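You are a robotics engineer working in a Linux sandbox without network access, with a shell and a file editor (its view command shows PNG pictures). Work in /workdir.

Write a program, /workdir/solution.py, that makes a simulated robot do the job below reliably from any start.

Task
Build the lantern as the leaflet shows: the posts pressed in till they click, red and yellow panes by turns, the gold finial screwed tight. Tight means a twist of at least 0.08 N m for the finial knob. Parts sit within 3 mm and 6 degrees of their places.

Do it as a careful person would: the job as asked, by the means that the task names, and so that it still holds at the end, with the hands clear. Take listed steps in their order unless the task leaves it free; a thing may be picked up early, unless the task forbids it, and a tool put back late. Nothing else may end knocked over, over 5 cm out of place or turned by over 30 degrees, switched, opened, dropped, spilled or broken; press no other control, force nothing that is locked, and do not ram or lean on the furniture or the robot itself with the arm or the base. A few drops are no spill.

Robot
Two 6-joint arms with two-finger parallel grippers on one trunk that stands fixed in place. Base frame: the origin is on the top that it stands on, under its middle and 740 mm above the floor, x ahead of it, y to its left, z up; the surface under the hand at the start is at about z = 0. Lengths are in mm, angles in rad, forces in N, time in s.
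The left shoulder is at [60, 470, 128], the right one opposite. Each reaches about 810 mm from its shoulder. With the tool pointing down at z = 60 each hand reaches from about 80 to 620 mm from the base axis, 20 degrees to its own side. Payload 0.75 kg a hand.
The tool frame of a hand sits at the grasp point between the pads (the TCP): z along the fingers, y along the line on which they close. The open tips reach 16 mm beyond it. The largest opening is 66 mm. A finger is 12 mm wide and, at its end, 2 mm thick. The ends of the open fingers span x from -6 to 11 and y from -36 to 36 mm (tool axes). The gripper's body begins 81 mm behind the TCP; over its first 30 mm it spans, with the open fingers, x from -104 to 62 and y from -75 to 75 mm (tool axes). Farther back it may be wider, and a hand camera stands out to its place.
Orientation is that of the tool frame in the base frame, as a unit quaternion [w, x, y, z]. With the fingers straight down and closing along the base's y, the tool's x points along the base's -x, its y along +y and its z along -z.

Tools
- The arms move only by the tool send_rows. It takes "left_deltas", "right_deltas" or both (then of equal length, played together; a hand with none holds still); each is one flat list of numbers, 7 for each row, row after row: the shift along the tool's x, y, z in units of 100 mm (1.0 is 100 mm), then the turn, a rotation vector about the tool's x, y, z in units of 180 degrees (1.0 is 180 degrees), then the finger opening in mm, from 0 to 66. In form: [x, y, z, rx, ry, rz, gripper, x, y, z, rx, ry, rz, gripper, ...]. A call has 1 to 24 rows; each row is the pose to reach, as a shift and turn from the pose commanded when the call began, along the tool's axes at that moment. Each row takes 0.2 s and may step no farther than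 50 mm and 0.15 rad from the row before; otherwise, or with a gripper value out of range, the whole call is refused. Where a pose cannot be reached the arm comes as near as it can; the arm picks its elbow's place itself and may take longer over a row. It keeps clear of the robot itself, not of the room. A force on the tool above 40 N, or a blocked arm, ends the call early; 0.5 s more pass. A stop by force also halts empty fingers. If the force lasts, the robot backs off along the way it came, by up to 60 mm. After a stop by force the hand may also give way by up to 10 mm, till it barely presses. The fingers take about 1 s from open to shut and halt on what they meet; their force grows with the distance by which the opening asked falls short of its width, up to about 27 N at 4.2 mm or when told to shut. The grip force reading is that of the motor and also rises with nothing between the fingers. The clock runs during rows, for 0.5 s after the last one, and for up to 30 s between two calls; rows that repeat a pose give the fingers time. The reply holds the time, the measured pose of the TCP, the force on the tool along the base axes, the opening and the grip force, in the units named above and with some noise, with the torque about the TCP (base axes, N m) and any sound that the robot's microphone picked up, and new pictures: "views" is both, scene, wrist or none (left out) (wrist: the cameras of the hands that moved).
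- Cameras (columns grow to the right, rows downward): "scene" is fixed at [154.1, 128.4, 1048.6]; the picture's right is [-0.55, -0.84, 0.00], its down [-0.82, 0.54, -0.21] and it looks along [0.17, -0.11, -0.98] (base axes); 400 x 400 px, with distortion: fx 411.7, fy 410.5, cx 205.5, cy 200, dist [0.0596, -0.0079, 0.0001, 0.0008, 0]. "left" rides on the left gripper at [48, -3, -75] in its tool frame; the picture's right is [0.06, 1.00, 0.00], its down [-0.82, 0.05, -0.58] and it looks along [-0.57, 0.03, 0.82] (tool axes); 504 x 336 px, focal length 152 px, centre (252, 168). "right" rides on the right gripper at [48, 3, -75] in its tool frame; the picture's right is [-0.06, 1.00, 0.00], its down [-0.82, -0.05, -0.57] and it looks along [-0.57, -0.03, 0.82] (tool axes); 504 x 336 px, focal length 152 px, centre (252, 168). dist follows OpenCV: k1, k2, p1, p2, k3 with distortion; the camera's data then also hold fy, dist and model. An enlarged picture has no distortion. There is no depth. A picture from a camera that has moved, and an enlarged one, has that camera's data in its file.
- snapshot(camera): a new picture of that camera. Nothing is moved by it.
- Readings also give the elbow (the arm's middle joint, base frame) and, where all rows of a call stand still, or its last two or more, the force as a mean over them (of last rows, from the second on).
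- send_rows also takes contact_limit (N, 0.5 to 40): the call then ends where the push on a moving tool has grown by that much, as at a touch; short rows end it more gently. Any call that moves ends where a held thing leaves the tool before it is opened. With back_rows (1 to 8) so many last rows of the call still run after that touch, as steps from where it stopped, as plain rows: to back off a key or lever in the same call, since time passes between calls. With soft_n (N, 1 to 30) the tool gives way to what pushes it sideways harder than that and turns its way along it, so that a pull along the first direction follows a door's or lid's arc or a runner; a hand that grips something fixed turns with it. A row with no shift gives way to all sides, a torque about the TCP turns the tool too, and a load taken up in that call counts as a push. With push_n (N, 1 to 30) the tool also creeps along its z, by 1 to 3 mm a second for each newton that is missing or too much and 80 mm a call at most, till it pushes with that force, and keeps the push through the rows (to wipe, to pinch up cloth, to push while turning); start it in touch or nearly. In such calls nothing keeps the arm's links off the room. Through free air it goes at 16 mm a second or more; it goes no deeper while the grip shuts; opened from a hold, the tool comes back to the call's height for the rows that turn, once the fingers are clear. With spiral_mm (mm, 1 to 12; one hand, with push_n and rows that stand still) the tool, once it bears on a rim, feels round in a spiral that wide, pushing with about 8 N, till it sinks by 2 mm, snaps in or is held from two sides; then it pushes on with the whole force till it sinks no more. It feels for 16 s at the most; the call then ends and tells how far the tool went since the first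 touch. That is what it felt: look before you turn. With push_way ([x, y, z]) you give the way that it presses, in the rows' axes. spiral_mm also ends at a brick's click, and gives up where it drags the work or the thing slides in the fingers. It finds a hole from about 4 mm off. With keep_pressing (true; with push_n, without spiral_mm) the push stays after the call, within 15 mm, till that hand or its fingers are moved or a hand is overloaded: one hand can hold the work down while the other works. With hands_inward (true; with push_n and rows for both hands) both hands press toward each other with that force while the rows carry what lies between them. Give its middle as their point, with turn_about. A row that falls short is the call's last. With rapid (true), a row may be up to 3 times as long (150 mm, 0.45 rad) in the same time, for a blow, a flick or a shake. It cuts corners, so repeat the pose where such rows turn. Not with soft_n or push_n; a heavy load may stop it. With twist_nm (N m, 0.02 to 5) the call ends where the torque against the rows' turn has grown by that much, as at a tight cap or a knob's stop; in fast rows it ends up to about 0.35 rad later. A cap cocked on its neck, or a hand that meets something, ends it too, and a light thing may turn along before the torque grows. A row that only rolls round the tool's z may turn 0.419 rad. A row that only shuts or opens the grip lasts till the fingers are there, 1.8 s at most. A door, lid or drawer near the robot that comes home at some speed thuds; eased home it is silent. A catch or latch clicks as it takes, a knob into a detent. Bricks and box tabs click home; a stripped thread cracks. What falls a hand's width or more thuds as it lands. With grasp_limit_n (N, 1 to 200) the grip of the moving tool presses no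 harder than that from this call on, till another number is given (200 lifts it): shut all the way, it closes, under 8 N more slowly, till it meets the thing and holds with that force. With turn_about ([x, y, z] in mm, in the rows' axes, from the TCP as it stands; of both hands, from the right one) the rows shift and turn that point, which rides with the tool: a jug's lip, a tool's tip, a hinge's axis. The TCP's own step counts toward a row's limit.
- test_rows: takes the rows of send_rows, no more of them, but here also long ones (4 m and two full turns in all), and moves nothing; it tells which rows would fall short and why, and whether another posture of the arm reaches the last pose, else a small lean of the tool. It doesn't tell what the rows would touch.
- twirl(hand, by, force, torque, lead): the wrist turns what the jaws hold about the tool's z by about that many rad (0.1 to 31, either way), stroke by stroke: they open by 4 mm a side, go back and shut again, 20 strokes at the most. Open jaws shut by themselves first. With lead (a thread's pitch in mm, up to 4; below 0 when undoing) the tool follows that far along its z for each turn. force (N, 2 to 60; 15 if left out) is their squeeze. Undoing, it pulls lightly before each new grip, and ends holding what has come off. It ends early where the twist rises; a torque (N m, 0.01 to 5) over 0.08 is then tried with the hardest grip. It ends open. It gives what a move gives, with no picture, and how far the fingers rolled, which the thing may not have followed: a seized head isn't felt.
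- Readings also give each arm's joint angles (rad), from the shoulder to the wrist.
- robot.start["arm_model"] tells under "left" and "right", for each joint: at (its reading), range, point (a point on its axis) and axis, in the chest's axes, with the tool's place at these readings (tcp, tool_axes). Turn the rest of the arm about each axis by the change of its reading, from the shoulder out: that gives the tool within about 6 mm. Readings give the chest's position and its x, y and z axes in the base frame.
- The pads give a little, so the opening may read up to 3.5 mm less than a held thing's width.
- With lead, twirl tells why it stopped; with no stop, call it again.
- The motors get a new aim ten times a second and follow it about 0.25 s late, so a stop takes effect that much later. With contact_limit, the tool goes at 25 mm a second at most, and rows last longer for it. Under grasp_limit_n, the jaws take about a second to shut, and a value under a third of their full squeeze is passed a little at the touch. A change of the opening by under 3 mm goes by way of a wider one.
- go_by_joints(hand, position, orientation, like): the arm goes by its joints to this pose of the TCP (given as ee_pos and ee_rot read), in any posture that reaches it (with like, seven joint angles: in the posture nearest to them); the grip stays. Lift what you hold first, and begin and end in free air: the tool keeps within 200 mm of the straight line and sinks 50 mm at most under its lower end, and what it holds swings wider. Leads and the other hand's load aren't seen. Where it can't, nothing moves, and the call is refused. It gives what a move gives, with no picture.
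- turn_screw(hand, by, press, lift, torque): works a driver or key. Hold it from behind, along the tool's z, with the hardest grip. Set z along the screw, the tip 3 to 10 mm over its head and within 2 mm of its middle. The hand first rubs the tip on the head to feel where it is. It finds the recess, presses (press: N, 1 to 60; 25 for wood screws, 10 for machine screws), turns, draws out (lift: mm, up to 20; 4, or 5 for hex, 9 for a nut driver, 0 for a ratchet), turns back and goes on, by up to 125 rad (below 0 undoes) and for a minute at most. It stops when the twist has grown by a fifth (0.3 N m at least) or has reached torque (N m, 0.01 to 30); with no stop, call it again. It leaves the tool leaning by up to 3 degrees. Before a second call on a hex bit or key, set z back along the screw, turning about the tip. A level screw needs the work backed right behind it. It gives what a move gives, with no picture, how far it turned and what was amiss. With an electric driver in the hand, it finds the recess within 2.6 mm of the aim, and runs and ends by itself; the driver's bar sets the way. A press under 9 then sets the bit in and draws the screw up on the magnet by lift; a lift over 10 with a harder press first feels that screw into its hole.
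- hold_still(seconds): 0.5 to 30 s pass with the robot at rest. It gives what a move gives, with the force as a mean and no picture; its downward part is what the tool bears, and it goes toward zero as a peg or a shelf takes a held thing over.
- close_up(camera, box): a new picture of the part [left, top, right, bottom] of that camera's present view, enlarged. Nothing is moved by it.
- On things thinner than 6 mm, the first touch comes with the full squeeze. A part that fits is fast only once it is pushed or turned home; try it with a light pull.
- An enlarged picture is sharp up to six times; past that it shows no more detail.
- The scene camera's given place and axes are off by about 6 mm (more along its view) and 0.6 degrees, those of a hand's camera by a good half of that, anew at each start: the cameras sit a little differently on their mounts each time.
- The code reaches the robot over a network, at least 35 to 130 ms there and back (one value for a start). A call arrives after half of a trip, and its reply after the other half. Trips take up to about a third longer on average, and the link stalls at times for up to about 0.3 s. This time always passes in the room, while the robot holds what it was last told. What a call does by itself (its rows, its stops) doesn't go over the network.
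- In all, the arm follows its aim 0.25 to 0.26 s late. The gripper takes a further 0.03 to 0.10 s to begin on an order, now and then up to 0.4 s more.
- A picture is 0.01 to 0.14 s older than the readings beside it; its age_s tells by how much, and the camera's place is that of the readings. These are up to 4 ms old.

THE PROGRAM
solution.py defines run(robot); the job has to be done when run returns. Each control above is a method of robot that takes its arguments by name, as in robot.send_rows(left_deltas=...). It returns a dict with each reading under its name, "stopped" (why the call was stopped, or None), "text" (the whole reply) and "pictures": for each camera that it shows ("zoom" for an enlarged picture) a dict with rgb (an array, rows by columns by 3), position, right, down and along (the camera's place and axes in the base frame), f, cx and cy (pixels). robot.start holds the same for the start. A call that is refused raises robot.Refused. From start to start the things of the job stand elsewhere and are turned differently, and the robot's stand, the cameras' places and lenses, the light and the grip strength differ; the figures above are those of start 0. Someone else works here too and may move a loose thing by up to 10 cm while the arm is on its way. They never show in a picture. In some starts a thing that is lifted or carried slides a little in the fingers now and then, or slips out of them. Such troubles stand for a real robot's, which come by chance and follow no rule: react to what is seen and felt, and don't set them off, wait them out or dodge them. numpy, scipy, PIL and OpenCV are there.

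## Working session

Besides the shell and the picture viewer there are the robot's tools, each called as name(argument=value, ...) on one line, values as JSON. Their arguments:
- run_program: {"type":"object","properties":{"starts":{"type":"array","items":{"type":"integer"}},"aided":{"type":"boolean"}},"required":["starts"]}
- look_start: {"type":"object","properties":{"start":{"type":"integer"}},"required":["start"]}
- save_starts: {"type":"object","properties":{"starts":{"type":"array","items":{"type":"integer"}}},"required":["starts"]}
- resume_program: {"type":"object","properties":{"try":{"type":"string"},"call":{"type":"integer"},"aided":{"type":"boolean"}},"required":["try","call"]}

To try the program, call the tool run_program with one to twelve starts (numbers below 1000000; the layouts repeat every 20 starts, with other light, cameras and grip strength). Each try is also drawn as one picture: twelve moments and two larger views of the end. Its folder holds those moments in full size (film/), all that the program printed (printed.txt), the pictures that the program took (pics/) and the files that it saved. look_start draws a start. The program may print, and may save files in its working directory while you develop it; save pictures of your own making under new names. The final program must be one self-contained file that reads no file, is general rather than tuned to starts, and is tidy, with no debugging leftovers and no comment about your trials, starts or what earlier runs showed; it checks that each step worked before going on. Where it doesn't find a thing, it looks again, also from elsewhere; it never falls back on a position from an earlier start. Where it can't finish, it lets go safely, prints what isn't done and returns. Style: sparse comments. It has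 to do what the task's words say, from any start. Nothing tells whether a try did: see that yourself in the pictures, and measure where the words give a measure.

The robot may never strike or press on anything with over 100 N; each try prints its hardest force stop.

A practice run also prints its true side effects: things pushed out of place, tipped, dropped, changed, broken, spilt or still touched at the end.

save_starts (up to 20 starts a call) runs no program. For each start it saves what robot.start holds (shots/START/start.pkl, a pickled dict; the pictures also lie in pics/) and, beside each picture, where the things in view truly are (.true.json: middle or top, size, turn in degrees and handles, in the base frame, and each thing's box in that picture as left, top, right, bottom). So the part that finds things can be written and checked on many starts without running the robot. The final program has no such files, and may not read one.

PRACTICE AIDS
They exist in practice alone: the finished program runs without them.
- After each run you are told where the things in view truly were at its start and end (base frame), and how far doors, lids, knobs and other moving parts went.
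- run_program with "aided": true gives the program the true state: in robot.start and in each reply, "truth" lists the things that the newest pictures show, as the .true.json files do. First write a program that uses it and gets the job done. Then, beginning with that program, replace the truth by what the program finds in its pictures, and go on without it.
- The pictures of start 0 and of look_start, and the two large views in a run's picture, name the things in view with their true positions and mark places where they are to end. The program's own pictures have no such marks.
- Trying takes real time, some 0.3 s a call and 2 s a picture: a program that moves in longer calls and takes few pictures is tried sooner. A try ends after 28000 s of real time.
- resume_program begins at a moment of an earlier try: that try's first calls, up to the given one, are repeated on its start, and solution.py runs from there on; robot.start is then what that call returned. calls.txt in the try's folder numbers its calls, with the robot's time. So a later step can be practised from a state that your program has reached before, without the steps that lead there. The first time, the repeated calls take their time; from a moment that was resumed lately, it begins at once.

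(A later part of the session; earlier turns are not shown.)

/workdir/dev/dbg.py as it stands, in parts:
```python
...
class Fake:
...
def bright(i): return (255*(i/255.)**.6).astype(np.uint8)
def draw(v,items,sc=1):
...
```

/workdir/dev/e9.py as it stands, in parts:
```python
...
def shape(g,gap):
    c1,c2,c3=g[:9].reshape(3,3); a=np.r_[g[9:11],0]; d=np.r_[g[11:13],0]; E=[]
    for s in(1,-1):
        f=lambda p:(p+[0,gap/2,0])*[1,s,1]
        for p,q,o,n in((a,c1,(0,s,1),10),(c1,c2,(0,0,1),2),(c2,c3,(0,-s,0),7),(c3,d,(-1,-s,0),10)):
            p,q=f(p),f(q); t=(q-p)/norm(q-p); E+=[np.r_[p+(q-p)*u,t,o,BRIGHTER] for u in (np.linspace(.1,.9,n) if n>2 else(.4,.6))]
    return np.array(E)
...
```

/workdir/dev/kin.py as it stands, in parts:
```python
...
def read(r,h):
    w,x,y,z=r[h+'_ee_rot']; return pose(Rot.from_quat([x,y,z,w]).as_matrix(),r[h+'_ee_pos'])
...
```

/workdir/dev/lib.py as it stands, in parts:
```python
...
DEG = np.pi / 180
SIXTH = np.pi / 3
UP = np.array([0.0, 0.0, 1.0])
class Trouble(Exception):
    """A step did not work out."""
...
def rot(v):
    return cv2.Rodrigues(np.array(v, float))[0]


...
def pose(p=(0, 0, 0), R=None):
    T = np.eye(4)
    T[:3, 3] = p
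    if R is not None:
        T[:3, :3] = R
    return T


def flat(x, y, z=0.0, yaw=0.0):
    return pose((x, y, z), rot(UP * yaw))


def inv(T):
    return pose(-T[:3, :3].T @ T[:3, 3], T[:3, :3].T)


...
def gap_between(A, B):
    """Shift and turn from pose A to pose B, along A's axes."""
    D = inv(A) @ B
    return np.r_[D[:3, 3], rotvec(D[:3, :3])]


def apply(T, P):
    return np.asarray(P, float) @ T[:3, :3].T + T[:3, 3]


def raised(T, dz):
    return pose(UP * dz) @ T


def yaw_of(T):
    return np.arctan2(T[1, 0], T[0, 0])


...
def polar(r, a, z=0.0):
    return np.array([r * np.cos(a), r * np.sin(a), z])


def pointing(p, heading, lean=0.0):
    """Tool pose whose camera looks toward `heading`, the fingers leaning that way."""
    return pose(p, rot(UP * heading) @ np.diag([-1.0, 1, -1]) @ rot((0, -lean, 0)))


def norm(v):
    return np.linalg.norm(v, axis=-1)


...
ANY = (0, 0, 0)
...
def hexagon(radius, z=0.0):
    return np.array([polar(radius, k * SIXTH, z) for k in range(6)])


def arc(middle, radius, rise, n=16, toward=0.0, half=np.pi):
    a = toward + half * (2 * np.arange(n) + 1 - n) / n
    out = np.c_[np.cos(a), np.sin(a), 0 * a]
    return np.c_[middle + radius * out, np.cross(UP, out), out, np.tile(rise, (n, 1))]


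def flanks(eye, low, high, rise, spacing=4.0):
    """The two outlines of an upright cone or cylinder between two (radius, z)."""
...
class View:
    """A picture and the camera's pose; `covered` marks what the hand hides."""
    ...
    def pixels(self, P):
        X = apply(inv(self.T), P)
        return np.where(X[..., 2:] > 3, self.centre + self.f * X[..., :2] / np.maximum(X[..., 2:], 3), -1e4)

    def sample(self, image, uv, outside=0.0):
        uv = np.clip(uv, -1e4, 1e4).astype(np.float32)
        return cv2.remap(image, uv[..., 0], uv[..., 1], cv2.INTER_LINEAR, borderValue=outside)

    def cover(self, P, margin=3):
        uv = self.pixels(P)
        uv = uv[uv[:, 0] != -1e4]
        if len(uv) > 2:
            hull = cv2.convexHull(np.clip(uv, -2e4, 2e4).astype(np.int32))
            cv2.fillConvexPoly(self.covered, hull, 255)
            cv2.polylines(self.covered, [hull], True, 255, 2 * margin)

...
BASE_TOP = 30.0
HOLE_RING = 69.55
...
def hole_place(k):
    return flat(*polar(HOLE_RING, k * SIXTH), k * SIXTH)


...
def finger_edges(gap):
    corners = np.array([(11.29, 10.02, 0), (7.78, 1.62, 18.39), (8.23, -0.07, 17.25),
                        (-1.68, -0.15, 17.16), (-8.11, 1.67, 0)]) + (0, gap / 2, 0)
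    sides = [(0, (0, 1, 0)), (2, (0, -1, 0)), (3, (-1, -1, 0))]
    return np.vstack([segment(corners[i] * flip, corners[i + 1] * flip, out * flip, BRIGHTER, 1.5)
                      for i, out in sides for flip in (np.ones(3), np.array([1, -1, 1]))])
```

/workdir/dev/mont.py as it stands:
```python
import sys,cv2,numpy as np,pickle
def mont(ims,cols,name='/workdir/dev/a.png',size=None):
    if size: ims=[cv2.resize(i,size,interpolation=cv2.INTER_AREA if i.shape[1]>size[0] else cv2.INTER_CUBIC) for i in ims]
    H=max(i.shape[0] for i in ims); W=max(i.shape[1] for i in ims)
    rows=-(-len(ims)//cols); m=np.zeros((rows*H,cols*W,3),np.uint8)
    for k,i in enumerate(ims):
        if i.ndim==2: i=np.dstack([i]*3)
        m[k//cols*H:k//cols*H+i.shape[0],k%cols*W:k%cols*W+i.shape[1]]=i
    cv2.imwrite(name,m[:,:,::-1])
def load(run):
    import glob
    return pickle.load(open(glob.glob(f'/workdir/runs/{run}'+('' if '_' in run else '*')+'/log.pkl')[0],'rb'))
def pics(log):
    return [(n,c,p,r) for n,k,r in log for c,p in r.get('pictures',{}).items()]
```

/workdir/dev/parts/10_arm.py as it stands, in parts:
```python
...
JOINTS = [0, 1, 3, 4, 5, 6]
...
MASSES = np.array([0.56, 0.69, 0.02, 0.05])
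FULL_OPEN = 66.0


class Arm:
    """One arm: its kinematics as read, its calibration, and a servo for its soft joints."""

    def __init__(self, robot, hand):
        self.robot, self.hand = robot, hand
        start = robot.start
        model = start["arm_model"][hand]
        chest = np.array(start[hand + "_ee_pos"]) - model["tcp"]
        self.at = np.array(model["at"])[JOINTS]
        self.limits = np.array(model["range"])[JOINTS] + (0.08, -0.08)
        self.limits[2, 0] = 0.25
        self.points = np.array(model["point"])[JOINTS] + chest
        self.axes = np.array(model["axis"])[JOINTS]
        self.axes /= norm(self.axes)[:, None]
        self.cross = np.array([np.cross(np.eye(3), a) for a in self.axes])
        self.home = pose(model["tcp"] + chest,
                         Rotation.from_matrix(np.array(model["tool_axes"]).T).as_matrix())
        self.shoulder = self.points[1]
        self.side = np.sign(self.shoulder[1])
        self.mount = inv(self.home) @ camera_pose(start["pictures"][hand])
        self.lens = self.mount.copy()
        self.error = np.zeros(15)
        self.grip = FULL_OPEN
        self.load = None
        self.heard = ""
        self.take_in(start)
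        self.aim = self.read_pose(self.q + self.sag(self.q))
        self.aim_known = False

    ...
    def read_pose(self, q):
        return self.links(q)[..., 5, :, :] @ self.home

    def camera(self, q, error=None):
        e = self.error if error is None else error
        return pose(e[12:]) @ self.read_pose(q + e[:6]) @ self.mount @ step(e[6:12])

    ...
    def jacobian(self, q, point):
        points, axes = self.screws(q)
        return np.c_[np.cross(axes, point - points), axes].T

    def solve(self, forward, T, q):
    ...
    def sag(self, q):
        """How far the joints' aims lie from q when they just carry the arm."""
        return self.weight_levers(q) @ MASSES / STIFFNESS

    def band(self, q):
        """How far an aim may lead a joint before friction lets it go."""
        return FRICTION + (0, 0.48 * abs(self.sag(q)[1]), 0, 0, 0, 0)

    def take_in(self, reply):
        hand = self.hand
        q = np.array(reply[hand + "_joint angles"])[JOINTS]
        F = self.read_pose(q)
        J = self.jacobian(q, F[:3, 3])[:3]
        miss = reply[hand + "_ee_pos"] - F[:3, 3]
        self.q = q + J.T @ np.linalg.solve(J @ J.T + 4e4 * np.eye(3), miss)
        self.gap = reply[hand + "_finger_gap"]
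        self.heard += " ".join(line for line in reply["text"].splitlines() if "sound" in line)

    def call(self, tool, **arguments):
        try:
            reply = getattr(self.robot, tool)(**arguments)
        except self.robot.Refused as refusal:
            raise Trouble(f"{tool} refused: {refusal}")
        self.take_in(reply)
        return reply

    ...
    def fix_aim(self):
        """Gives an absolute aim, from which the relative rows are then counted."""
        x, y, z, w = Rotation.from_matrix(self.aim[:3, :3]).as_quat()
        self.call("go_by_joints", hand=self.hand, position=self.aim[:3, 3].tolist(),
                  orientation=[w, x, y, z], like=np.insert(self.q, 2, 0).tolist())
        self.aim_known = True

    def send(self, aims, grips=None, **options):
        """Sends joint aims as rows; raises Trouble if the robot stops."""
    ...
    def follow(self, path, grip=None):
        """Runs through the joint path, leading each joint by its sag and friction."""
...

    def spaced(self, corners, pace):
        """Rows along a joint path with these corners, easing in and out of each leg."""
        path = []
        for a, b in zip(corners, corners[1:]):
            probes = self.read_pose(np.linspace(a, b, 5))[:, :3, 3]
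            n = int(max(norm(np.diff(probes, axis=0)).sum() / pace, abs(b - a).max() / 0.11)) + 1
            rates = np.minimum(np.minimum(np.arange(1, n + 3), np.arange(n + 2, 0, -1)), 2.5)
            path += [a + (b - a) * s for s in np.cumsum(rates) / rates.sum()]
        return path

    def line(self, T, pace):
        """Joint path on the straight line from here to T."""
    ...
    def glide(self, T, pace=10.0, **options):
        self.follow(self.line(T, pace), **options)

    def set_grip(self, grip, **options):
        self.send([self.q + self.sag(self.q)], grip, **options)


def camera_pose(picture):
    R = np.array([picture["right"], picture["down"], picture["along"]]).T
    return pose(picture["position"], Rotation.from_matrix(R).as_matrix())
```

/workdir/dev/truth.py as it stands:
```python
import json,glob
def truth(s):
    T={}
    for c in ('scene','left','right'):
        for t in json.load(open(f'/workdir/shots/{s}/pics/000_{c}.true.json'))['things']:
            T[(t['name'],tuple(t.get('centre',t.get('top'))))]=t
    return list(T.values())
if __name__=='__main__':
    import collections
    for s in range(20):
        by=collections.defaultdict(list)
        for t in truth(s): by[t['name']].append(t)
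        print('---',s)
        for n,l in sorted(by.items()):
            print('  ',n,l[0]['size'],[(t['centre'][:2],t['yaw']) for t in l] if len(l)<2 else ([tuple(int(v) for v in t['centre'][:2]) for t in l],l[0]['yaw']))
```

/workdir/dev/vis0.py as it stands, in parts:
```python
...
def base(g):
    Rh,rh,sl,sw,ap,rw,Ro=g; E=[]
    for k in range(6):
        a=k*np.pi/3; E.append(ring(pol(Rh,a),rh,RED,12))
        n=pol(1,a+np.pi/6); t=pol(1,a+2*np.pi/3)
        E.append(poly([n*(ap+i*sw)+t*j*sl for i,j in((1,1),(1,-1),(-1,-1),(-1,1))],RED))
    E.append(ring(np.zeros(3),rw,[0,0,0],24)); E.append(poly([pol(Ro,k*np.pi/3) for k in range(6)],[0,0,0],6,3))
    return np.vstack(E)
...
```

```bash
cd /workdir/dev; python3 - <<'EOF'
p='parts/10_arm.py'; s=open(p).read()
a=s.index("    def take_in("); b=s.index("    def call(")
s=s[:a]+'''    def take_in(self, reply):
        self.q = np.array(reply[self.hand + "_joint angles"])[JOINTS]
        self.gap = reply[self.hand + "_finger_gap"]
        self.sharpen(np.zeros(3), reply[self.hand + "_ee_pos"])
        self.heard += " ".join(line for line in reply["text"].splitlines() if "sound" in line)

    def sharpen(self, point, read):
        """Refines the rounded joint angles by the read place of a point of the tool."""
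        place = apply(self.read_pose(self.q), point)
        J = self.jacobian(self.q, place)[:3]
        self.q = self.q + J.T @ np.linalg.solve(J @ J.T + 4e4 * np.eye(3), read - place)

'''+s[b:]
a=s.index("    def spaced(")
s=s[:a]+'''    def settle(self, q, point, within, tries=6):
        """Nudges the joints that lie off q till this point of the tool is where q puts it."""
        lead = np.zeros(6)
        goal = apply(self.tool(q), point)
        levers = norm(self.jacobian(q, goal)[:2].T)
        for _ in range(tries):
            if norm((apply(self.tool(), point) - goal)[:2]) < within:
                return True
            miss = q - self.q
            off = levers * abs(miss) > within / 2
            lead += miss * off
            rest = self.q + self.sag(q) + lead * 0.5
            self.send([np.where(off, q + self.sag(q) + self.band(q) * np.sign(miss) + lead - miss * 0.5, rest)] * 2)
        return False

'''+s[a:]
s=s.replace('''    def set_grip(self, grip, **options):
        self.send([self.q + self.sag(self.q)], grip, **options)
''','''    def set_grip(self, grip, **options):
        self.send([self.q + self.sag(self.q)], grip, **options)

    def held(self):
        return self.tool() @ self.hold

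    def look(self, points):
        """An enlarged view that takes in these points."""
        whole = self.lens_data
        X = apply(inv(self.camera(self.q)), points)
        X = X[X[:, 2] > 10]
        size = np.array(whole["rgb"].shape[1::-1])
        low, high = np.zeros(2), size
        if len(X):
            uv = np.clip((whole["cx"], whole["cy"]) + whole["f"] * X[:, :2] / X[:, 2:], 0, size)
            low, high = uv.min(0), uv.max(0)
        span = size * np.clip(np.ceil(((high - low) / size).max() * 168), 28, 160) / 168
        corner = np.clip((low + high - span) / 2, 0, size - span).round()
        box = [int(round(v)) for v in (*corner, *(corner + span))]
        picture = self.robot.close_up(camera=self.hand, box=box)["pictures"]["zoom"]
        self.sharpen(self.mount[:3, 3], picture["position"])
        view = View(picture, self.camera(self.q))
        view.q, view.arm, view.tool = self.q, self, self.tool()
        for side in (1, -1):
            view.cover(apply(view.tool, (FINGER + (0, self.gap / 2, 0)) * (1, side, 1)))
        return view
''')
s=s.replace("        self.load = None\n","        self.load, self.hold = None, np.eye(4)\n")
s=s.replace('''        self.mount = inv(self.home) @ camera_pose(start["pictures"][hand])
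''','''        self.lens_data = start["pictures"][hand]
        self.mount = inv(self.home) @ camera_pose(self.lens_data)
''')
s=s.replace("FULL_OPEN = 66.0\n","""FULL_OPEN = 66.0
PADS = np.array([3.0, 0.0, 10.0])
FINGER = np.array([(8.2, 0, 18), (-1.7, 0, 18), (-1.7, 2, 18), (8.2, 2, 18),
                   (26, 6, -60), (-30, 6, -60), (-30, 36, -60), (26, 36, -60)])
""")
open(p,'w').write(s)
EOF
cat >> parts/30_shapes.py <<'EOF'


def post_edges(eye):
    toward = np.arctan2(eye[1], eye[0])
    return np.vstack([flanks(eye, (7.5, 12), (7.5, 23), ANY, 3),
                      flanks(eye, (6.9, 28), (6.9, 118), ANY, 5),
                      flanks(eye, (7.5, 122), (7.5, 134), ANY, 2),
                      arc((0, 0, 11), 7.5, ANY, 9, toward, 1.3),
                      arc((0, 0, 134), 7.5, ANY, 9, toward + np.pi, 1.3),
                      flanks(eye, (3.6, 134), (3.6, 139), ANY, 2)])


def ring_of(radius, n, *solid):
    return [(*polar(radius, 2 * np.pi * k / n)[:2], *solid) for k in range(n)]


class Kind:
    """What is known of a sort of part.

    `solids` are upright cylinders (x, y, radius, bottom, top) that fill it; `folds` is the
    number of turns about its axis that leave it the same; `rest` is its height as laid out.
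    """

    def __init__(self, name, edges, solids, folds, rest=0.0):
        self.name, self.edges, self.folds, self.rest = name, edges, folds, rest
        self.solids = np.array(solids, float)
        self.height = self.solids[:, 4].max()
        balls = []
        for x, y, r, low, high in solids:
            inset = min(r, (high - low) / 2)
            n = 1 + int(np.ceil((high - low - 2 * inset) / max(r, 12)))
            balls += [(x, y, z, r) for z in np.linspace(low + inset, high - inset, n)]
        self.balls = np.array(balls)
        self.hulls = [np.array([polar(r * 1.04, a, z) + (x, y, 0) for z in (low, high)
                                for a in np.arange(12) * np.pi / 6]) for x, y, r, low, high in solids]

    def turns(self):
        return [flat(0, 0, 0, 2 * np.pi * k / self.folds) for k in range(self.folds)]


BASE = Kind("base", base_edges, [(0, 0, 92, -BASE_TOP, 0)], 6, BASE_TOP)
POST = Kind("post", post_edges, [(0, 0, 4, 0, 11), (0, 0, 7.5, 11, 134), (0, 0, 3.7, 134, 146)], 18, 6)
PANE = Kind("pane", None, [(0, y, 3.2, 0, 132) for y in np.linspace(-22, 22, 7)], 2, 5)
CANDLE = Kind("candle", None, [(0, 0, 19, 0, 55), (0, 0, 4.5, 55, 72)], 18)
FRAME = Kind("frame", None, ring_of(69, 18, 18, 0, 14), 6)
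ROOF = Kind("roof", None, ring_of(62, 12, 20, 0, 20) + [(0, 0, 45, 0, 35), (0, 0, 18, 35, 70)], 6)
FINIAL = Kind("finial", None, [(0, 0, 13.5, 0, 43)], 18)


class Thing:
    def __init__(self, kind, T, colour=None):
        self.kind, self.T, self.colour = kind, T, colour
        self.placed = False

    def points(self, grow=0.0):
        P = np.vstack(self.kind.hulls)
        return apply(self.T, P + grow * np.sign(P - P.mean(0)))

    def solids(self):
        S = self.kind.solids
        return np.c_[apply(self.T, S[:, :3] * (1, 1, 0))[:, :2], S[:, 2], S[:, 3:] + self.T[2, 3]]
EOF
cat > parts/40_room.py <<'EOF'


# ---------------------------------------------------------------- free ways

TABLE = (0, 0, 3000, -100, 0)
MARGIN = 14.0


def hand_balls(gap):
    """Spheres (x, y, z, radius) that outline the hand."""
    finger = np.vstack([np.linspace(a, b, 10) for a, b in zip(FINGER[:4], FINGER[4:])])
    finger = np.c_[finger + (0, gap / 2, 0), np.zeros(len(finger))]
    rail = [(x, y, -93, 14) for x in (-18, 0, 18) for y in np.linspace(-62, 62, 7)]
    cameras = [(48, y, -80, 16) for y in (-10, 10)] + [(x, 0, -115, 32) for x in (-75, -40, 30)]
    return np.vstack([finger, finger * (1, -1, 1, 1), rail, cameras,
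                      [(0, 0, z, 42) for z in (-140, -170, -200)]])


class Room:
    """Distances from an arm, and what it holds, to the things around it."""

    def __init__(self, arm, things, gap, hold=None, kind=None):
        self.arm = arm
        self.solids = np.vstack([TABLE] + [thing.solids() for thing in things])
        self.balls = hand_balls(gap)
        if kind:
            self.balls = np.vstack([self.balls, np.c_[apply(hold, kind.balls[:, :3]), kind.balls[:, 3]]])

    def clearance(self, tool):
        """The least distance for each of these tool poses."""
        P = self.balls[:, :3] @ tool[..., :3, :3].swapaxes(-1, -2) + tool[..., None, :3, 3]
        points = P.reshape(-1, 3)
        x, y, r, low, high = self.solids.T
        near = ((x + r > points[:, 0].min() - 70) & (x - r < points[:, 0].max() + 70)
                & (y + r > points[:, 1].min() - 70) & (y - r < points[:, 1].max() + 70))
        x, y, r, low, high = self.solids[near].T
        aside = np.hypot(P[..., :1] - x, P[..., 1:2] - y) - r
        above = np.maximum(P[..., 2:] - high, low - P[..., 2:])
        away = np.where((aside > 0) & (above > 0), np.hypot(aside, above), np.maximum(aside, above))
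        return (away.min(-1) - self.balls[:, 3]).min(-1)

    def way(self, goal):
        """Corners of a free joint path from here to the goal."""
        arm, rng = self.arm, np.random.default_rng(0)
        nodes = [arm.q, goal]
        ends = arm.tool(np.array(nodes))
        end_room = self.clearance(ends)
        known = {}

        def free(a, b):
            reach = abs(b - a) @ (600, 550, 400, 300, 330, 150)
            tool = arm.tool(np.linspace(a, b, int(reach / 14) + 2))
            off = norm(tool[:, None, :3, 3] - ends[:, :3, 3])
            need = np.minimum((end_room - 1.5 + 0.25 * off).min(1), MARGIN)
            return all((self.clearance(tool[i:i + 12]) >= need[i:i + 12]).all() for i in range(0, len(tool), 12))

        for _ in range(6):
            probes = apply_all(arm.tool(np.array(nodes)), [(0, 0, 100), (0, 80, -100), (0, -80, -100)])
            length = norm(probes[:, None] - probes).mean(-1) + 40
            for (i, j), ok in known.items():
                if not ok:
                    length[i, j] = length[j, i] = 0
            while True:
                before = dijkstra(length, indices=1, return_predecessors=True)[1]
                if before[0] < 0:
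                    break
                route = [0]
                while route[-1] != 1:
                    route.append(before[route[-1]])
                for i, j in zip(route, route[1:]):
                    if (i, j) not in known:
                        known[i, j] = known[j, i] = free(nodes[i], nodes[j])
                    if not known[i, j]:
                        length[i, j] = length[j, i] = 0
                        break
                else:
                    return [nodes[i] for i in route]
            for _ in range(24):
                share = np.clip(rng.uniform(-0.6, 1.6), 0, 1)
                q = arm.q + (goal - arm.q) * share
                T = arm.tool(q)
                rise = rng.uniform(0, 190)
                T[:3, 3] += UP * rise - polar(rng.uniform(0, 0.6) * rise, arm.heading(T[:3, 3]))
                T[:2, 3] += rng.normal(0, 30, 2) * (rng.random() < 0.6)
                q = arm.reach(T, q)
                if q is not None and self.clearance(T) > min(MARGIN, end_room.min() + 4):
                    nodes.append(q)
        raise Trouble(f"no free way for the {arm.hand} arm")


def apply_all(T, P):
    return np.asarray(P, float) @ T[:, :3, :3].swapaxes(1, 2) + T[:, None, :3, 3]
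EOF
cat > parts/60_job.py <<'EOF'


# ---------------------------------------------------------------- the job

ERROR_SPREAD = np.array([0.01, 0.01, 0.01, 0.05, 0.05, 0.05, 1.2, 0.6, 2, 0.01, 0.01, 0.01, 2, 2, 3])
SAFE_HEIGHT = 215.0


class Job:
    def __init__(self, robot):
        self.arms = [Arm(robot, hand) for hand in ("left", "right")]
        self.left, self.right = self.arms
        self.things = []
        self.base = None

    # ------------------------------------------------------------ moving

    def room(self, arm, gap=None, without=()):
        things = [t for t in self.things if t is not arm.load and t not in without]
        return Room(arm, things, arm.gap if gap is None else gap, arm.hold, arm.load and arm.load.kind)

    def travel(self, arm, goal, grip=None, pace=40.0):
        q = arm.reach(goal) if goal.ndim == 2 else goal
        if q is None:
            raise Trouble(f"out of the {arm.hand} arm's reach")
        gap = arm.gap if grip is None else max(grip, arm.gap)
        arm.follow(arm.spaced(self.room(arm, gap).way(q), pace), grip)
        if not arm.aim_known:
            arm.fix_aim()

    def park(self, arm):
        self.travel(arm, pointing((290, arm.side * 410, 280), -arm.side * 0.3))

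    # ------------------------------------------------------------ calibrating

    def find_fingers(self, arm):
        """Where the camera sits against the fingers."""
        for _ in range(3):
            view = arm.look(apply(arm.tool(), [(0, y, z) for y in (-42, 42) for z in (-5, 30)]))
            view.T, view.covered = arm.mount, 0 * view.covered
            edges = finger_edges(arm.gap)
            fit = Fit([view], lambda eye: edges, np.eye(4), (6, 6, 8, 1e-4, 1e-4, 1e-4), 7)
            if fit.share > 0.7:
                arm.lens = inv(fit.T) @ arm.mount
                arm.error[6:9] = gap_between(arm.mount, arm.lens)[:3]
                return
            arm.glide(pose((25, -arm.side * 30, 0)) @ arm.tool(), 30)
        raise Trouble(f"cannot make out the {arm.hand} fingers")

    def sight_base(self, view, around, reach):
        guess = spot_base(view, around, reach)
        fit = Fit([view], base_edges, guess, (20, 20, 20, 0.1, 0.1, 0.1), 7)
        return fit if fit.share > 0.7 and fit.seen > 150 else None

    def calibrate(self, arm, sightings):
        """Fits the joints' offsets and the camera's mount so that all sightings of the base agree."""
        mean = np.r_[np.zeros(6), gap_between(arm.mount, arm.lens)[:3], np.zeros(6)]
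        known = self.base is not None
        start = self.base.T if known else sightings[0][0].T @ sightings[0][1]
        start = np.array([*start[:2, 3], yaw_of(start)])

        def misses(x):
            error, (bx, by, yaw) = mean + x[:15] * ERROR_SPREAD, start + x[15:] * (not known)
            out = [x[:15], x[15:] * 1e-3]
            for view, seen in sightings:
                T = arm.camera(view.q, error) @ seen
                T = T @ flat(0, 0, 0, -SIXTH * round((yaw_of(T) - yaw) / SIXTH))
                out.append(gap_between(flat(bx, by, BASE_TOP, yaw), T) / (0.3, 0.3, 0.5, 0.003, 0.003, 0.002))
            return np.concatenate(out)

        x = least_squares(misses, np.zeros(18), loss="soft_l1", f_scale=2).x
        arm.error = mean + x[:15] * ERROR_SPREAD
        arm.lens[:3, :3] = arm.mount[:3, :3] @ rot(arm.error[9:12])
        if not known:
            bx, by, yaw = start + x[15:]
            self.base = Thing(BASE, flat(bx, by, BASE_TOP, yaw))
            self.things.append(self.base)

    def study_base(self, arm, middle):
        sightings = []
        for turn, lean, aside in ((0, 0, 0), (85, 0, 0), (30, 22, 30), (0, 40, 0), (-30, 22, -30),
                                  (-85, 0, 0), (-140, -12, 0), (10, 15, 0)):
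            heading = arm.heading(middle) + turn * arm.side * DEG
            for more in (0, 8, 16, 24):
                T = pointing(middle, heading, lean * DEG)
                T[:3, :3] = rot(polar(-more * DEG, arm.heading(middle) + np.pi / 2)) @ T[:3, :3]
                T = T @ pose((8, aside, -(SAFE_HEIGHT - middle[2]) / -T[2, 2]))
                q = arm.reach(T)
                if q is not None:
                    break
            else:
                continue
            self.travel(arm, q)
            view = arm.look(Thing(BASE, pose(middle)).points(15))
            fit = self.sight_base(view, middle, 60)
            if fit:
                sightings.append((view, inv(view.T) @ fit.T))
        if len(sightings) < 4:
            raise Trouble(f"the {arm.hand} camera does not see the base")
        self.calibrate(arm, sightings)
EOF
cat > parts/50_spot.py <<'EOF'


# ---------------------------------------------------------------- spotting

def spot_base(view, around, reach):
    """The best guess at the base, from the dark hexagon of its slots."""
    pitch = 1.5
    g = np.arange(-reach - 85, reach + 85, pitch)
    grid = around + np.stack([*np.meshgrid(g, g), np.zeros((len(g), len(g)))], -1)
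    image = view.sample(np.log(view.rgb[..., 0].astype(np.float32) + 20), view.pixels(grid), 4.5)
    image = cv2.morphologyEx(image, cv2.MORPH_BLACKHAT, np.ones((9, 9), np.uint8))
    image = cv2.GaussianBlur(np.minimum(image, 0.6), (0, 0), 1.2)
    found = []
    for scale in (0.94, 1, 1.06):
        for yaw in np.arange(0, SIXTH, 3 * DEG):
            mask = np.zeros((111, 111), np.float32)
            corners = apply(flat(55, 55, 0, yaw), hexagon(HOLE_RING * scale / pitch))[:, :2]
            cv2.polylines(mask, [corners.round().astype(np.int32)], True, 1, 3)
            match = cv2.matchTemplate(image, cv2.GaussianBlur(mask, (0, 0), 1.2), cv2.TM_CCORR_NORMED)
            _, score, _, (i, j) = cv2.minMaxLoc(match)
            found.append((score, scale, yaw, i, j))
    _, scale, yaw, i, j = max(found)
    eye = view.T[:3, 3]
    return flat(*(eye + (grid[j + 55, i + 55] - eye) / scale), yaw)
EOF
sed -i 's/TM_CCORR_NORMED/TM_CCOEFF_NORMED/' parts/50_spot.py
cat > harness.py <<'EOF'


import sys, pickle, time, traceback, os, glob
sys.path.insert(0,'/workdir/dev')
from logger import Proxy
import tools
np.set_printoptions(suppress=True,linewidth=170,precision=2)
K6=np.array([1,1,1,57.3,57.3,57.3])
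def say(*a): print(f'[{H.R.calls()}]',*a,flush=True)
class H:
    R=None
def begin(robot,resume=None):
    R=H.R=Proxy(robot); tools.watch(globals(),R)
    if resume is None: return Job(R)
    job,n=tools.restore(globals(),resume,R); R.offset=n
    for a in job.arms: a.take_in(robot.start)
    return job
def checkpoint(job,name): tools.store(job,name,H.R.calls()); say('checkpoint',name)
EOF
cat > logger.py <<'EOF'
import pickle, time, traceback, numpy as np, cv2
class Proxy:
    def __init__(s,robot):
        s._r=robot; s.start=robot.start; s.Refused=robot.Refused; s.log=[('start',{},robot.start)]; s.tag=''; s.notes=[]; s.t0=time.time(); s.offset=0
    def __getattr__(s,n):
        f=getattr(s._r,n)
        def g(**k):
            r=f(**k); s.log.append((n+':'+s.tag,k,r)); return r
        return g
    def calls(s): return len(s.log)-1+s.offset
    def note(s,*a): s.notes.append((s.calls(),)+a)
    def save(s):
        import tools
        pickle.dump(s.log,open('log.pkl','wb')); tools.dump(s.notes,'notes.pkl'); print('real time',round(time.time()-s.t0),'calls',s.calls())
EOF
cat > tools.py <<'EOF'
import pickle, types, numpy as np, copy
def dump(o,path):
    class P(pickle.Pickler):
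        def persistent_id(s,x):
            n=type(x).__name__
            if n=='Proxy': return ('robot',)
            if n=='Kind': return ('kind',x.name)
            if isinstance(x,(type,types.FunctionType)) and x.__name__ in('Job','Arm','Thing','View','Fit','Sight') : return ('name',x.__name__)
    with open(path,'wb') as f: P(f).dump(o)
def undump(G,path,R=None):
    class U(pickle.Unpickler):
        def persistent_load(s,p):
            if p[0]=='robot': return R
            if p[0]=='kind': return [v for v in G.values() if type(v).__name__=='Kind' and v.name==p[1]][0]
            return G[p[1]]
    return U(open(path,'rb')).load()
def store(job,name,n): dump((job,n),f'cp_{name}.pkl')
def restore(G,path,R): return undump(G,path,R)
def watch(G,R):
    Fit=G['Fit']; View=G['View']; old=Fit.__init__
    View.__getstate__=lambda s:{k:(v if k!='arm' else getattr(v,'hand',v)) for k,v in s.__dict__.items() if k!='light'}
    def setstate(s,d): s.__dict__.update(d); s.light=(s.rgb.astype(np.float32)/255)**2.2
    View.__setstate__=setstate
    def init(s,views,shape,guess,doubt,slack,*a,**k):
        old(s,views,shape,guess,doubt,slack,*a,**k)
        if R is not None:
            E=[G['moved'](s.T,shape(G['apply'](G['inv'](s.T),v.T[:3,3]))) for v in views]
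            R.note('fit',shape.__name__,[copy.copy(v) for v in views],E,guess,s.T,s.share,s.seen,doubt,slack)
    if R is not None: Fit.__init__=init
EOF
cat > x4.py <<'EOF'
from truth import truth
def from_truth(job,s):
    for t in truth(s):
        x,y=t['centre'][:2]; yaw=t['yaw']*DEG
        k={'lantern post':POST,'red pane':PANE,'yellow pane':PANE,'electric candle':CANDLE,'lantern frame':FRAME,'lantern roof':ROOF,'finial knob':FINIAL}.get(t['name'])
        if k: job.things.append(Thing(k,flat(x,y,k.rest,yaw+(np.pi/2 if k is PANE else 0)),t['name'].split()[0]))
def run(robot):
    job=begin(robot)
    try:
        for a in job.arms:
            a.glide(pose(UP*max(0,250-a.tool()[2,3]))@a.tool(),30) if a.tool()[2,3]<230 else 0
            job.travel(a,pointing((290,a.side*410,280),-a.side*.3),44)
            job.find_fingers(a); say(a.hand,gap_between(a.mount,a.lens)*K6)
            a.set_grip(66)
        for a in job.arms[::-1]:
            job.study_base(a,np.array([280.,-70,30])); say(a.hand,a.error*np.r_[[57.3]*6,K6,1,1,1],job.base.T[:3,3])
            job.park(a)
        from_truth(job,0)
        checkpoint(job,'cal')
        a=job.left; b=job.right
        post=min([t for t in job.things if t.kind is POST],key=lambda t:t.T[1,3])
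        lean=15*DEG
        G=pointing((0,0,122),0,lean)@pose(-PADS)
        T=flat(*post.T[:3,3],a.heading(post.T[:3,3]))@G
        job.travel(a,raised(T,55),30)
        v=a.look(post.points(8)); f=Fit([v],post_edges,post.T,(5,5,1.5,.015,.015,1e-3),6); say('post',gap_between(post.T,f.T)*K6,f.share)
        post.T=f.T
        T=pointing(apply(post.T,(0,0,122)),a.heading(post.T[:3,3]),lean)@pose(-PADS)
        path=a.line(T,10); a.follow(path); say('miss',gap_between(T,a.tool())*K6)
        n=H.R.calls(); a.settle(path[-1],PADS,.5); say('settled',H.R.calls()-n,gap_between(T,a.tool())*K6)
        v=a.look(post.points(8)); f=Fit([v],post_edges,post.T,(5,5,1.5,.015,.015,1e-3),2); say('post',gap_between(post.T,f.T)*K6,f.share)
        a.set_grip(0); say('gap',a.gap,gap_between(T,a.tool())*K6)
        a.load=post; a.hold=inv(a.tool())@post.T
        a.glide(raised(a.tool(),40),6)
        post.T=a.held(); v=a.look(post.points(8)); f=Fit([v],post_edges,post.T,(2,2,2,.05,.05,1e-3),3); say('held',gap_between(post.T,f.T)*K6,f.share,a.gap)
        a.hold=inv(a.tool())@f.T
        hole=job.base.T@hole_place(0)
        p=hole[:3,3]; goal=lambda dz: flat(*(p+UP*dz),a.heading(p))@inv(flat(0,0,0,yaw_of(inv(G)@np.eye(4))*0))
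        def tool_for(dz):
            P=flat(*(p+UP*dz),a.heading(p))@G
            S=P@a.hold; S=flat(*(p+UP*dz),yaw_of(S)); return S@inv(a.hold)
        job.travel(a,tool_for(25))
        v=a.look(job.base.points(5))
        for h in POST.hulls: v.cover(apply(a.held(),h))
        f=Fit([v],base_edges,job.base.T,(1.5,1.5,1,.005,.005,.005),3); say('base',gap_between(job.base.T,f.T)*K6,f.share,f.seen)
        p=(f.T@hole_place(0))[:3,3]
        post.T=a.held(); v=a.look(post.points(8)); f=Fit([v],post_edges,post.T,(1,1,1,.02,.02,1e-3),2); say('held',gap_between(post.T,f.T)*K6,f.share,a.gap)
        job.travel(b,pointing(p+(0,-150,60),np.pi/2,50*DEG))
        side=lambda tag: H.R.note('side',tag,b.look(p+np.array([(0,0,-15),(0,0,45),(20,0,0),(-20,0,0)])),a.held(),p)
        side('hover')
        T=tool_for(3); path=a.line(T,6); a.follow(path); say('tip',a.held()[:3,3]-p)
        n=H.R.calls(); a.settle(path[-1],a.hold[:3,3],.4); say('settled',H.R.calls()-n,a.held()[:3,3]-p)
        side('low')
        job.p=p
        checkpoint(job,'post')
        down=a.tool()[:3,:3].T@-UP
        r=a.call('send_rows',left_deltas=[0,0,0,0,0,0,0]*5,push_n=20,spiral_mm=4,push_way=down.tolist()); print(r['text']); say('tip',a.held()[:3,3]-p)
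        side('pushed')
    except Exception: traceback.print_exc()
    finally: H.R.save()
EOF
cat > build.sh <<'EOF'
#!/bin/bash
# build.sh [experiment file]
cd /workdir/dev; cat parts/*.py > lib.py
if [ -n "$1" ]; then cat lib.py harness.py $1 > ../solution.py; else cp lib.py ../solution.py; fi; python3 -m py_compile ../solution.py
EOF
./build.sh x4.py
```

```text
(no output)
```

run_program(starts=[0])

```text
start 0: the program ran to its end; ended at 133 s after 67 calls; force stops 0; side effects: lantern post is still touched; lantern pane is still touched; picture: runs/009_start0/film.png
truly, at the start (base frame, mm): electric candle middle [451.0, -21.0, 36.0], turned -78.0 degrees; red pane middle [397.0, -265.0, 71.0], turned -86.0 degrees; red pane middle [438.0, -262.0, 71.0], turned -86.0 degrees; yellow pane middle [443.0, -342.0, 71.0], turned -86.0 degrees; red pane middle [483.0, -260.0, 71.0], turned -86.0 degrees; yellow pane middle [488.0, -339.0, 71.0], turned -86.0 degrees; lantern frame middle [191.0, 188.0, 7.0], turned -35.0 degrees; lantern roof middle [187.0, -296.0, 35.0], turned 13.0 degrees; lantern post middle [404.0, 239.0, 79.0], turned 110.0 degrees; lantern post middle [422.0, 190.0, 79.0], turned 110.0 degrees; lantern post middle [440.0, 142.0, 79.0], turned 110.0 degrees; lantern post middle [453.0, 257.0, 79.0], turned 110.0 degrees; lantern post middle [471.0, 208.0, 79.0], turned 110.0 degrees; lantern post middle [489.0, 160.0, 79.0], turned 110.0 degrees; finial knob middle [326.0, -220.0, 22.0], turned 84.0 degrees; post holder middle [447.0, 199.0, 9.0], turned -70.0 degrees
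truly, at the end (base frame, mm): electric candle middle [451.0, -21.0, 36.0], turned -78.0 degrees; red pane middle [405.0, -260.0, 72.0], turned -86.0 degrees; yellow pane middle [399.0, -345.0, 71.0], turned -87.0 degrees; red pane middle [439.0, -262.0, 71.0], turned -87.0 degrees; yellow pane middle [444.0, -342.0, 71.0], turned -87.0 degrees; red pane middle [484.0, -260.0, 71.0], turned -87.0 degrees; yellow pane middle [489.0, -339.0, 71.0], turned -87.0 degrees; lantern frame middle [191.0, 188.0, 7.0], turned -35.0 degrees; lantern roof middle [187.0, -296.0, 35.0], turned 13.0 degrees; lantern post middle [404.0, 239.0, 79.0], turned 110.0 degrees; lantern post middle [422.0, 190.0, 79.0], turned 110.0 degrees; lantern post middle [350.0, -45.0, 101.0], turned 84.0 degrees; lantern post middle [453.0, 257.0, 79.0], turned 110.0 degrees; lantern post middle [471.0, 208.0, 79.0], turned 110.0 degrees; lantern post middle [489.0, 160.0, 79.0], turned 110.0 degrees; finial knob middle [326.0, -220.0, 22.0], turned 84.0 degrees
[4] left [-3.02 -4.11  8.91 -0.   -0.    0.  ]
[8] right [-0.43  5.25  0.63  0.   -0.    0.  ]
[26] right [ 0.    0.19  0.08 -1.22  1.61 -1.35 -0.03  6.79 -6.19 -0.39 -0.04 -0.19 -0.    0.    2.03] [280.51 -70.67  30.  ]
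[44] left [ 1.13  0.54 -0.18 -3.57  1.73 -0.42 -3.16 -3.18  4.79 -0.05  0.14  0.18  0.5  -1.43  4.1 ] [280.51 -70.67  30.  ]
[45] checkpoint cal
[47] post [-0.09  2.61  1.05 -0.55  1.09  0.  ] 0.5657894736842105
[48] miss [-0.06 -0.22  0.32  0.24 -0.1   0.19]
[48] settled 0 [-0.06 -0.22  0.32  0.24 -0.1   0.19]
[49] post [-1.5  -0.37  1.91 -0.55  0.92 -0.  ] 0.5263157894736842
[50] gap 13.7 [-0.08  0.26  0.21  0.13 -0.11  0.23]
[52] held [-0.66 -0.33  6.68 -1.83  3.19  0.  ] 0.8947368421052632 13.7
[54] base [-0.99  0.37  1.36  0.09  0.14 -0.13] 0.9644268774703557 253
[55] held [ 0.11  0.95 -0.03  0.11  0.37 -0.  ] 0.8392857142857143 13.7
[58] tip [ 0.34 -0.64 -3.12]
[64] settled 6 [-0.58  0.45  6.27]
[65] checkpoint post
time: 133.0
left_ee_pos: [349.5, -53.4, 134.8]
left_ee_rot: [0.099, 0.493, 0.859, -0.097]
left_contact_force: [1.8, -4.1, 2.3]
left_mean force: [3.29, -5.99, 15.68]
left_torque: [0.05, 0.14, 0.0]
left_finger_gap: 13.7
left_grasp_force: 27.1
left_joint angles: [1.042, 0.737, 0.0, 0.778, 0.07, 1.36, -0.005]
left_elbow: [184.0, 258.0, 310.1]
right_ee_pos: [350.4, -178.1, 99.3]
right_ee_rot: [-0.325, 0.642, -0.634, -0.284]
right_contact_force: [1.4, -0.2, 1.0]
right_mean force: [-1.63, -0.3, 9.29]
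right_torque: [-0.18, -0.22, -0.06]
right_finger_gap: 65.9
right_grasp_force: 0.0
right_joint angles: [0.454, 0.089, 0.0, 2.197, 1.253, 0.796, -2.046]
right_elbow: [137.1, -432.0, 422.1]
left joints allow a turn about the tool's z of: [2.967, -2.967]
the left tool went since the first touch: [3.5, -5.8, -26.8]
chest position: [-0.0, 0.1, 128.0]
chest axes: [[1.0, 0.0, 0.0001], [0.0, 1.0, 0.0], [-0.0001, 0.0, 1.0]]
stopped in row 5 (left hand): it sank and bears again, or is held from two sides; the commanded pose is now the measured one
[66] tip [  5.01 -10.21 -20.81]
real time 128 calls 67
```

```bash
cd /workdir/dev; cat >> dbg.py <<'EOF'
import tools,glob,lib
tools.watch(vars(lib),None)
def rundir(run): return glob.glob(f'/workdir/runs/{run}'+('' if '_' in run else '*'))[0]
def notes(run): return tools.undump(vars(lib),rundir(run)+'/notes.pkl')
def overlay(v,E,label='',sc=1):
    im=draw(v,[(lambda e:E,np.eye(4))] if E is not None else [],sc); cv2.putText(im,label,(3,14),0,.5,(255,255,0),1); return im
def fits(N,sel=lambda n:True):
    return [overlay(v,E,f'{n[0]} {n[2]} {n[7]:.2f} {n[8]}') for n in N if n[1]=='fit' and sel(n) for v,E in zip(n[3],n[4])]
EOF
python3 - <<'EOF'
from dbg import *
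N=notes('009')
ims=fits(N,lambda n:n[0]>45)
for n in N:
    if n[1]=='side': ims.append(overlay(n[3],None,n[2]))
ims+=fits(N,lambda n:32<n[0]<37)[:1]
mont(ims,3)
print([(n[0],round(n[7],2),n[8]) for n in N if n[1]=='fit'])
L=load('009'); a=Arm(Fake(L[0][2]),'left')
for i in range(57,65):
    r=L[i][2]
    if 'left_ee_pos' in r: print(i,r['left_ee_pos'],np.array(r['left_joint angles'])*1000,r['left_contact_force'])
EOF
```

```text
[(4, 1.0, 62), (8, 1.0, 62), (11, 0.99, 359), (13, 0.99, 359), (15, 0.99, 359), (17, 0.99, 359), (19, 0.97, 357), (21, 0.98, 359), (23, 0.98, 359), (26, 1.0, 359), (29, 0.97, 359), (31, 0.99, 359), (33, 0.98, 359), (35, 0.99, 359), (37, 0.99, 359), (39, 0.99, 359), (41, 0.99, 359), (44, 1.0, 359), (47, 0.57, 76), (49, 0.53, 76), (52, 0.89, 57), (54, 0.96, 253), (55, 0.84, 56)]
58 [347.5, -49.9, 151.7] [1044.  798.    0.  599.   66. 1532.    2.] [8.4, -15.8, 2.9]
59 [347.5, -49.1, 164.9] [1045.  794.    0.  564.   59. 1560.    2.] [-2.9, 4.8, -5.9]
60 [346.5, -48.5, 164.7] [1044.  796.    0.  562.   68. 1566.    2.] [4.8, -8.4, 4.7]
61 [346.9, -49.3, 161.3] [1044.  782.    0.  600.   68. 1531.    2.] [9.1, -16.5, 12.5]
62 [347.1, -50.7, 161.2] [1045.  789.    0.  586.   63. 1536.    3.] [-9.7, 15.5, 2.3]
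63 [346.9, -50.1, 160.8] [1045.  794.    0.  576.   63. 1548.    3.] [-4.4, 8.1, 5.5]
64 [346.2, -48.2, 161.2] [1044.  789.    0.  586.   66. 1550.    3.] [8.8, -16.4, 13.8]
```

View /workdir/dev/a.png

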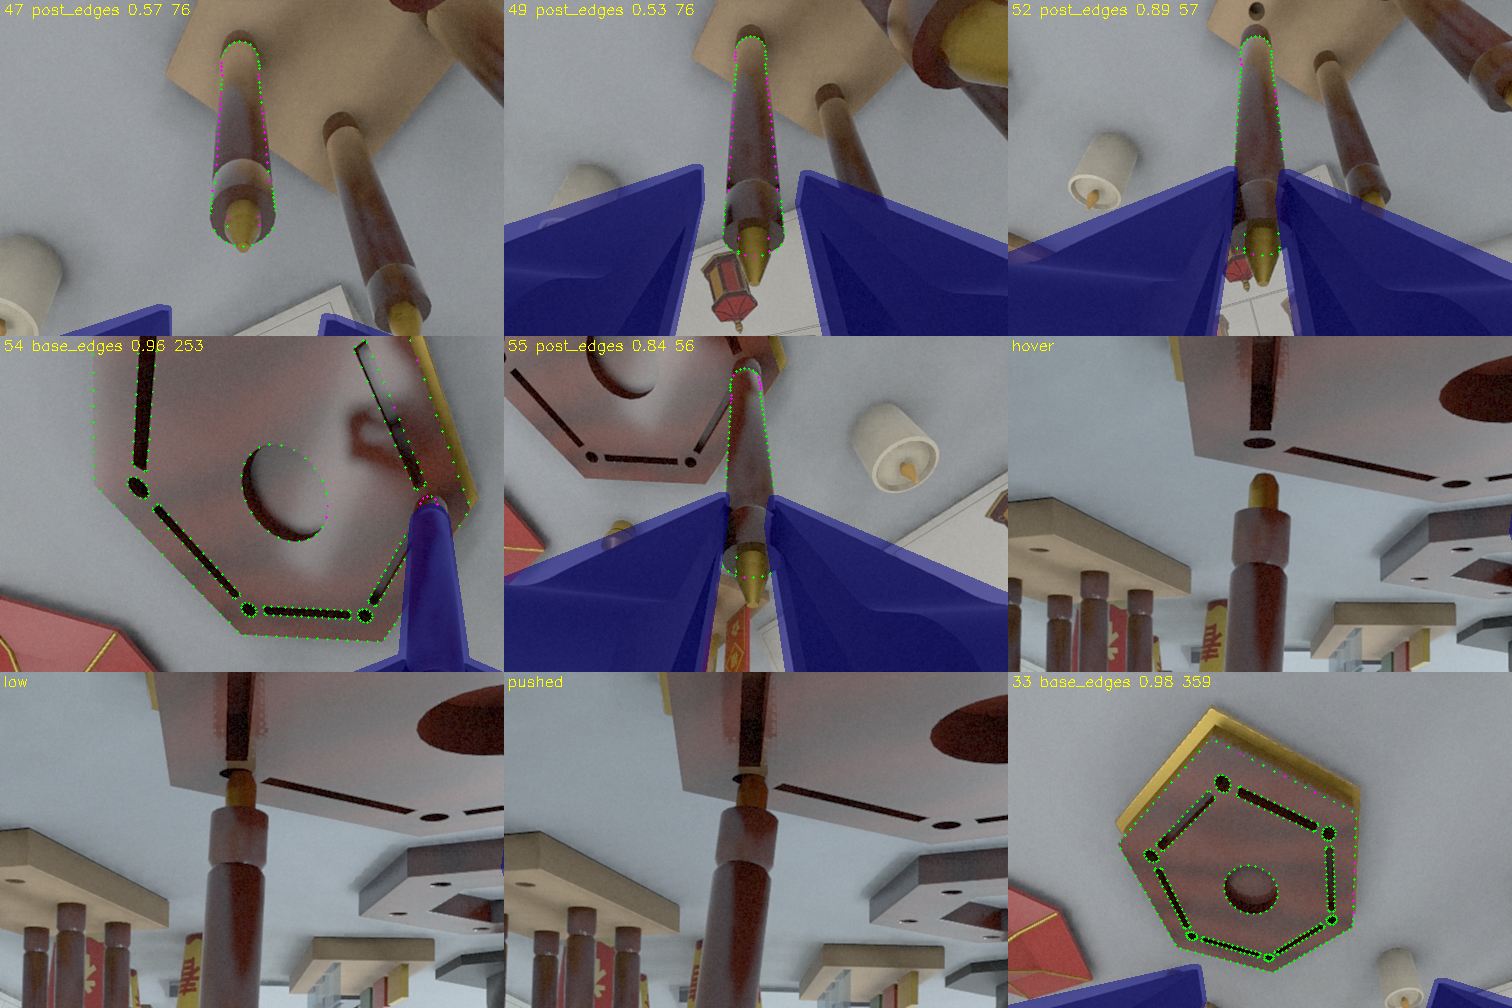

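```bash
cd /workdir/dev; cat >> dbg.py <<'EOF'
def side(v,xy,z0,z1,w,sc=6,grid=10):
    xy=np.array(xy,float); n=np.r_[xy-v.T[:2,3],0]; n/=norm(n); t=np.cross(n,UP)
    a=np.arange(-w,w,1/sc); z=np.arange(z1,z0,-1/sc); P=np.r_[xy,0]+a[None,:,None]*t+z[:,None,None]*UP
    im=bright(v.sample(v.rgb,v.pixels(P)))
    for k,zz in enumerate(z):
        if abs(zz-grid*round(zz/grid))<.5/sc: im[k,::5]=(0,255,255); cv2.putText(im,str(int(round(zz))),(0,k),0,.4,(255,255,0))
    for k,aa in enumerate(a):
        if abs(aa-grid*round(aa/grid))<.5/sc: im[::5,k]=(0,255,255)
    return im
EOF
python3 - <<'EOF'
from dbg import *
N=notes('009')
S=[n for n in N if n[1]=='side']
v=S[0][3]; f=Fit([v],base_edges,flat(280.5,-70.7,30,30*DEG),(3,3,3,.02,.02,.02),3); print(f.T[:3,3],f.share,S[0][4][:3,3],S[0][5],v.T[:3,3])
F=[n for n in N if n[1]=='fit' and n[0] in(47,52,55)]
big=lambda v,b:cv2.resize(bright(v.rgb[b[1]:b[3],b[0]:b[2]]),None,fx=4,fy=4,interpolation=cv2.INTER_CUBIC)
mont([side(v,S[0][4][:2,3],25,85,14,14,5),big(F[0][3][0],(200,20,290,260)),big(F[1][3][0],(210,10,300,250)),big(F[2][3][0],(200,10,290,250))],4)
EOF
```

```text
[279.77 -73.1   31.2 ] 1.0 [341.03 -37.6   45.58] [339.94 -36.5   31.19] [ 343.68 -274.8   115.34]
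```

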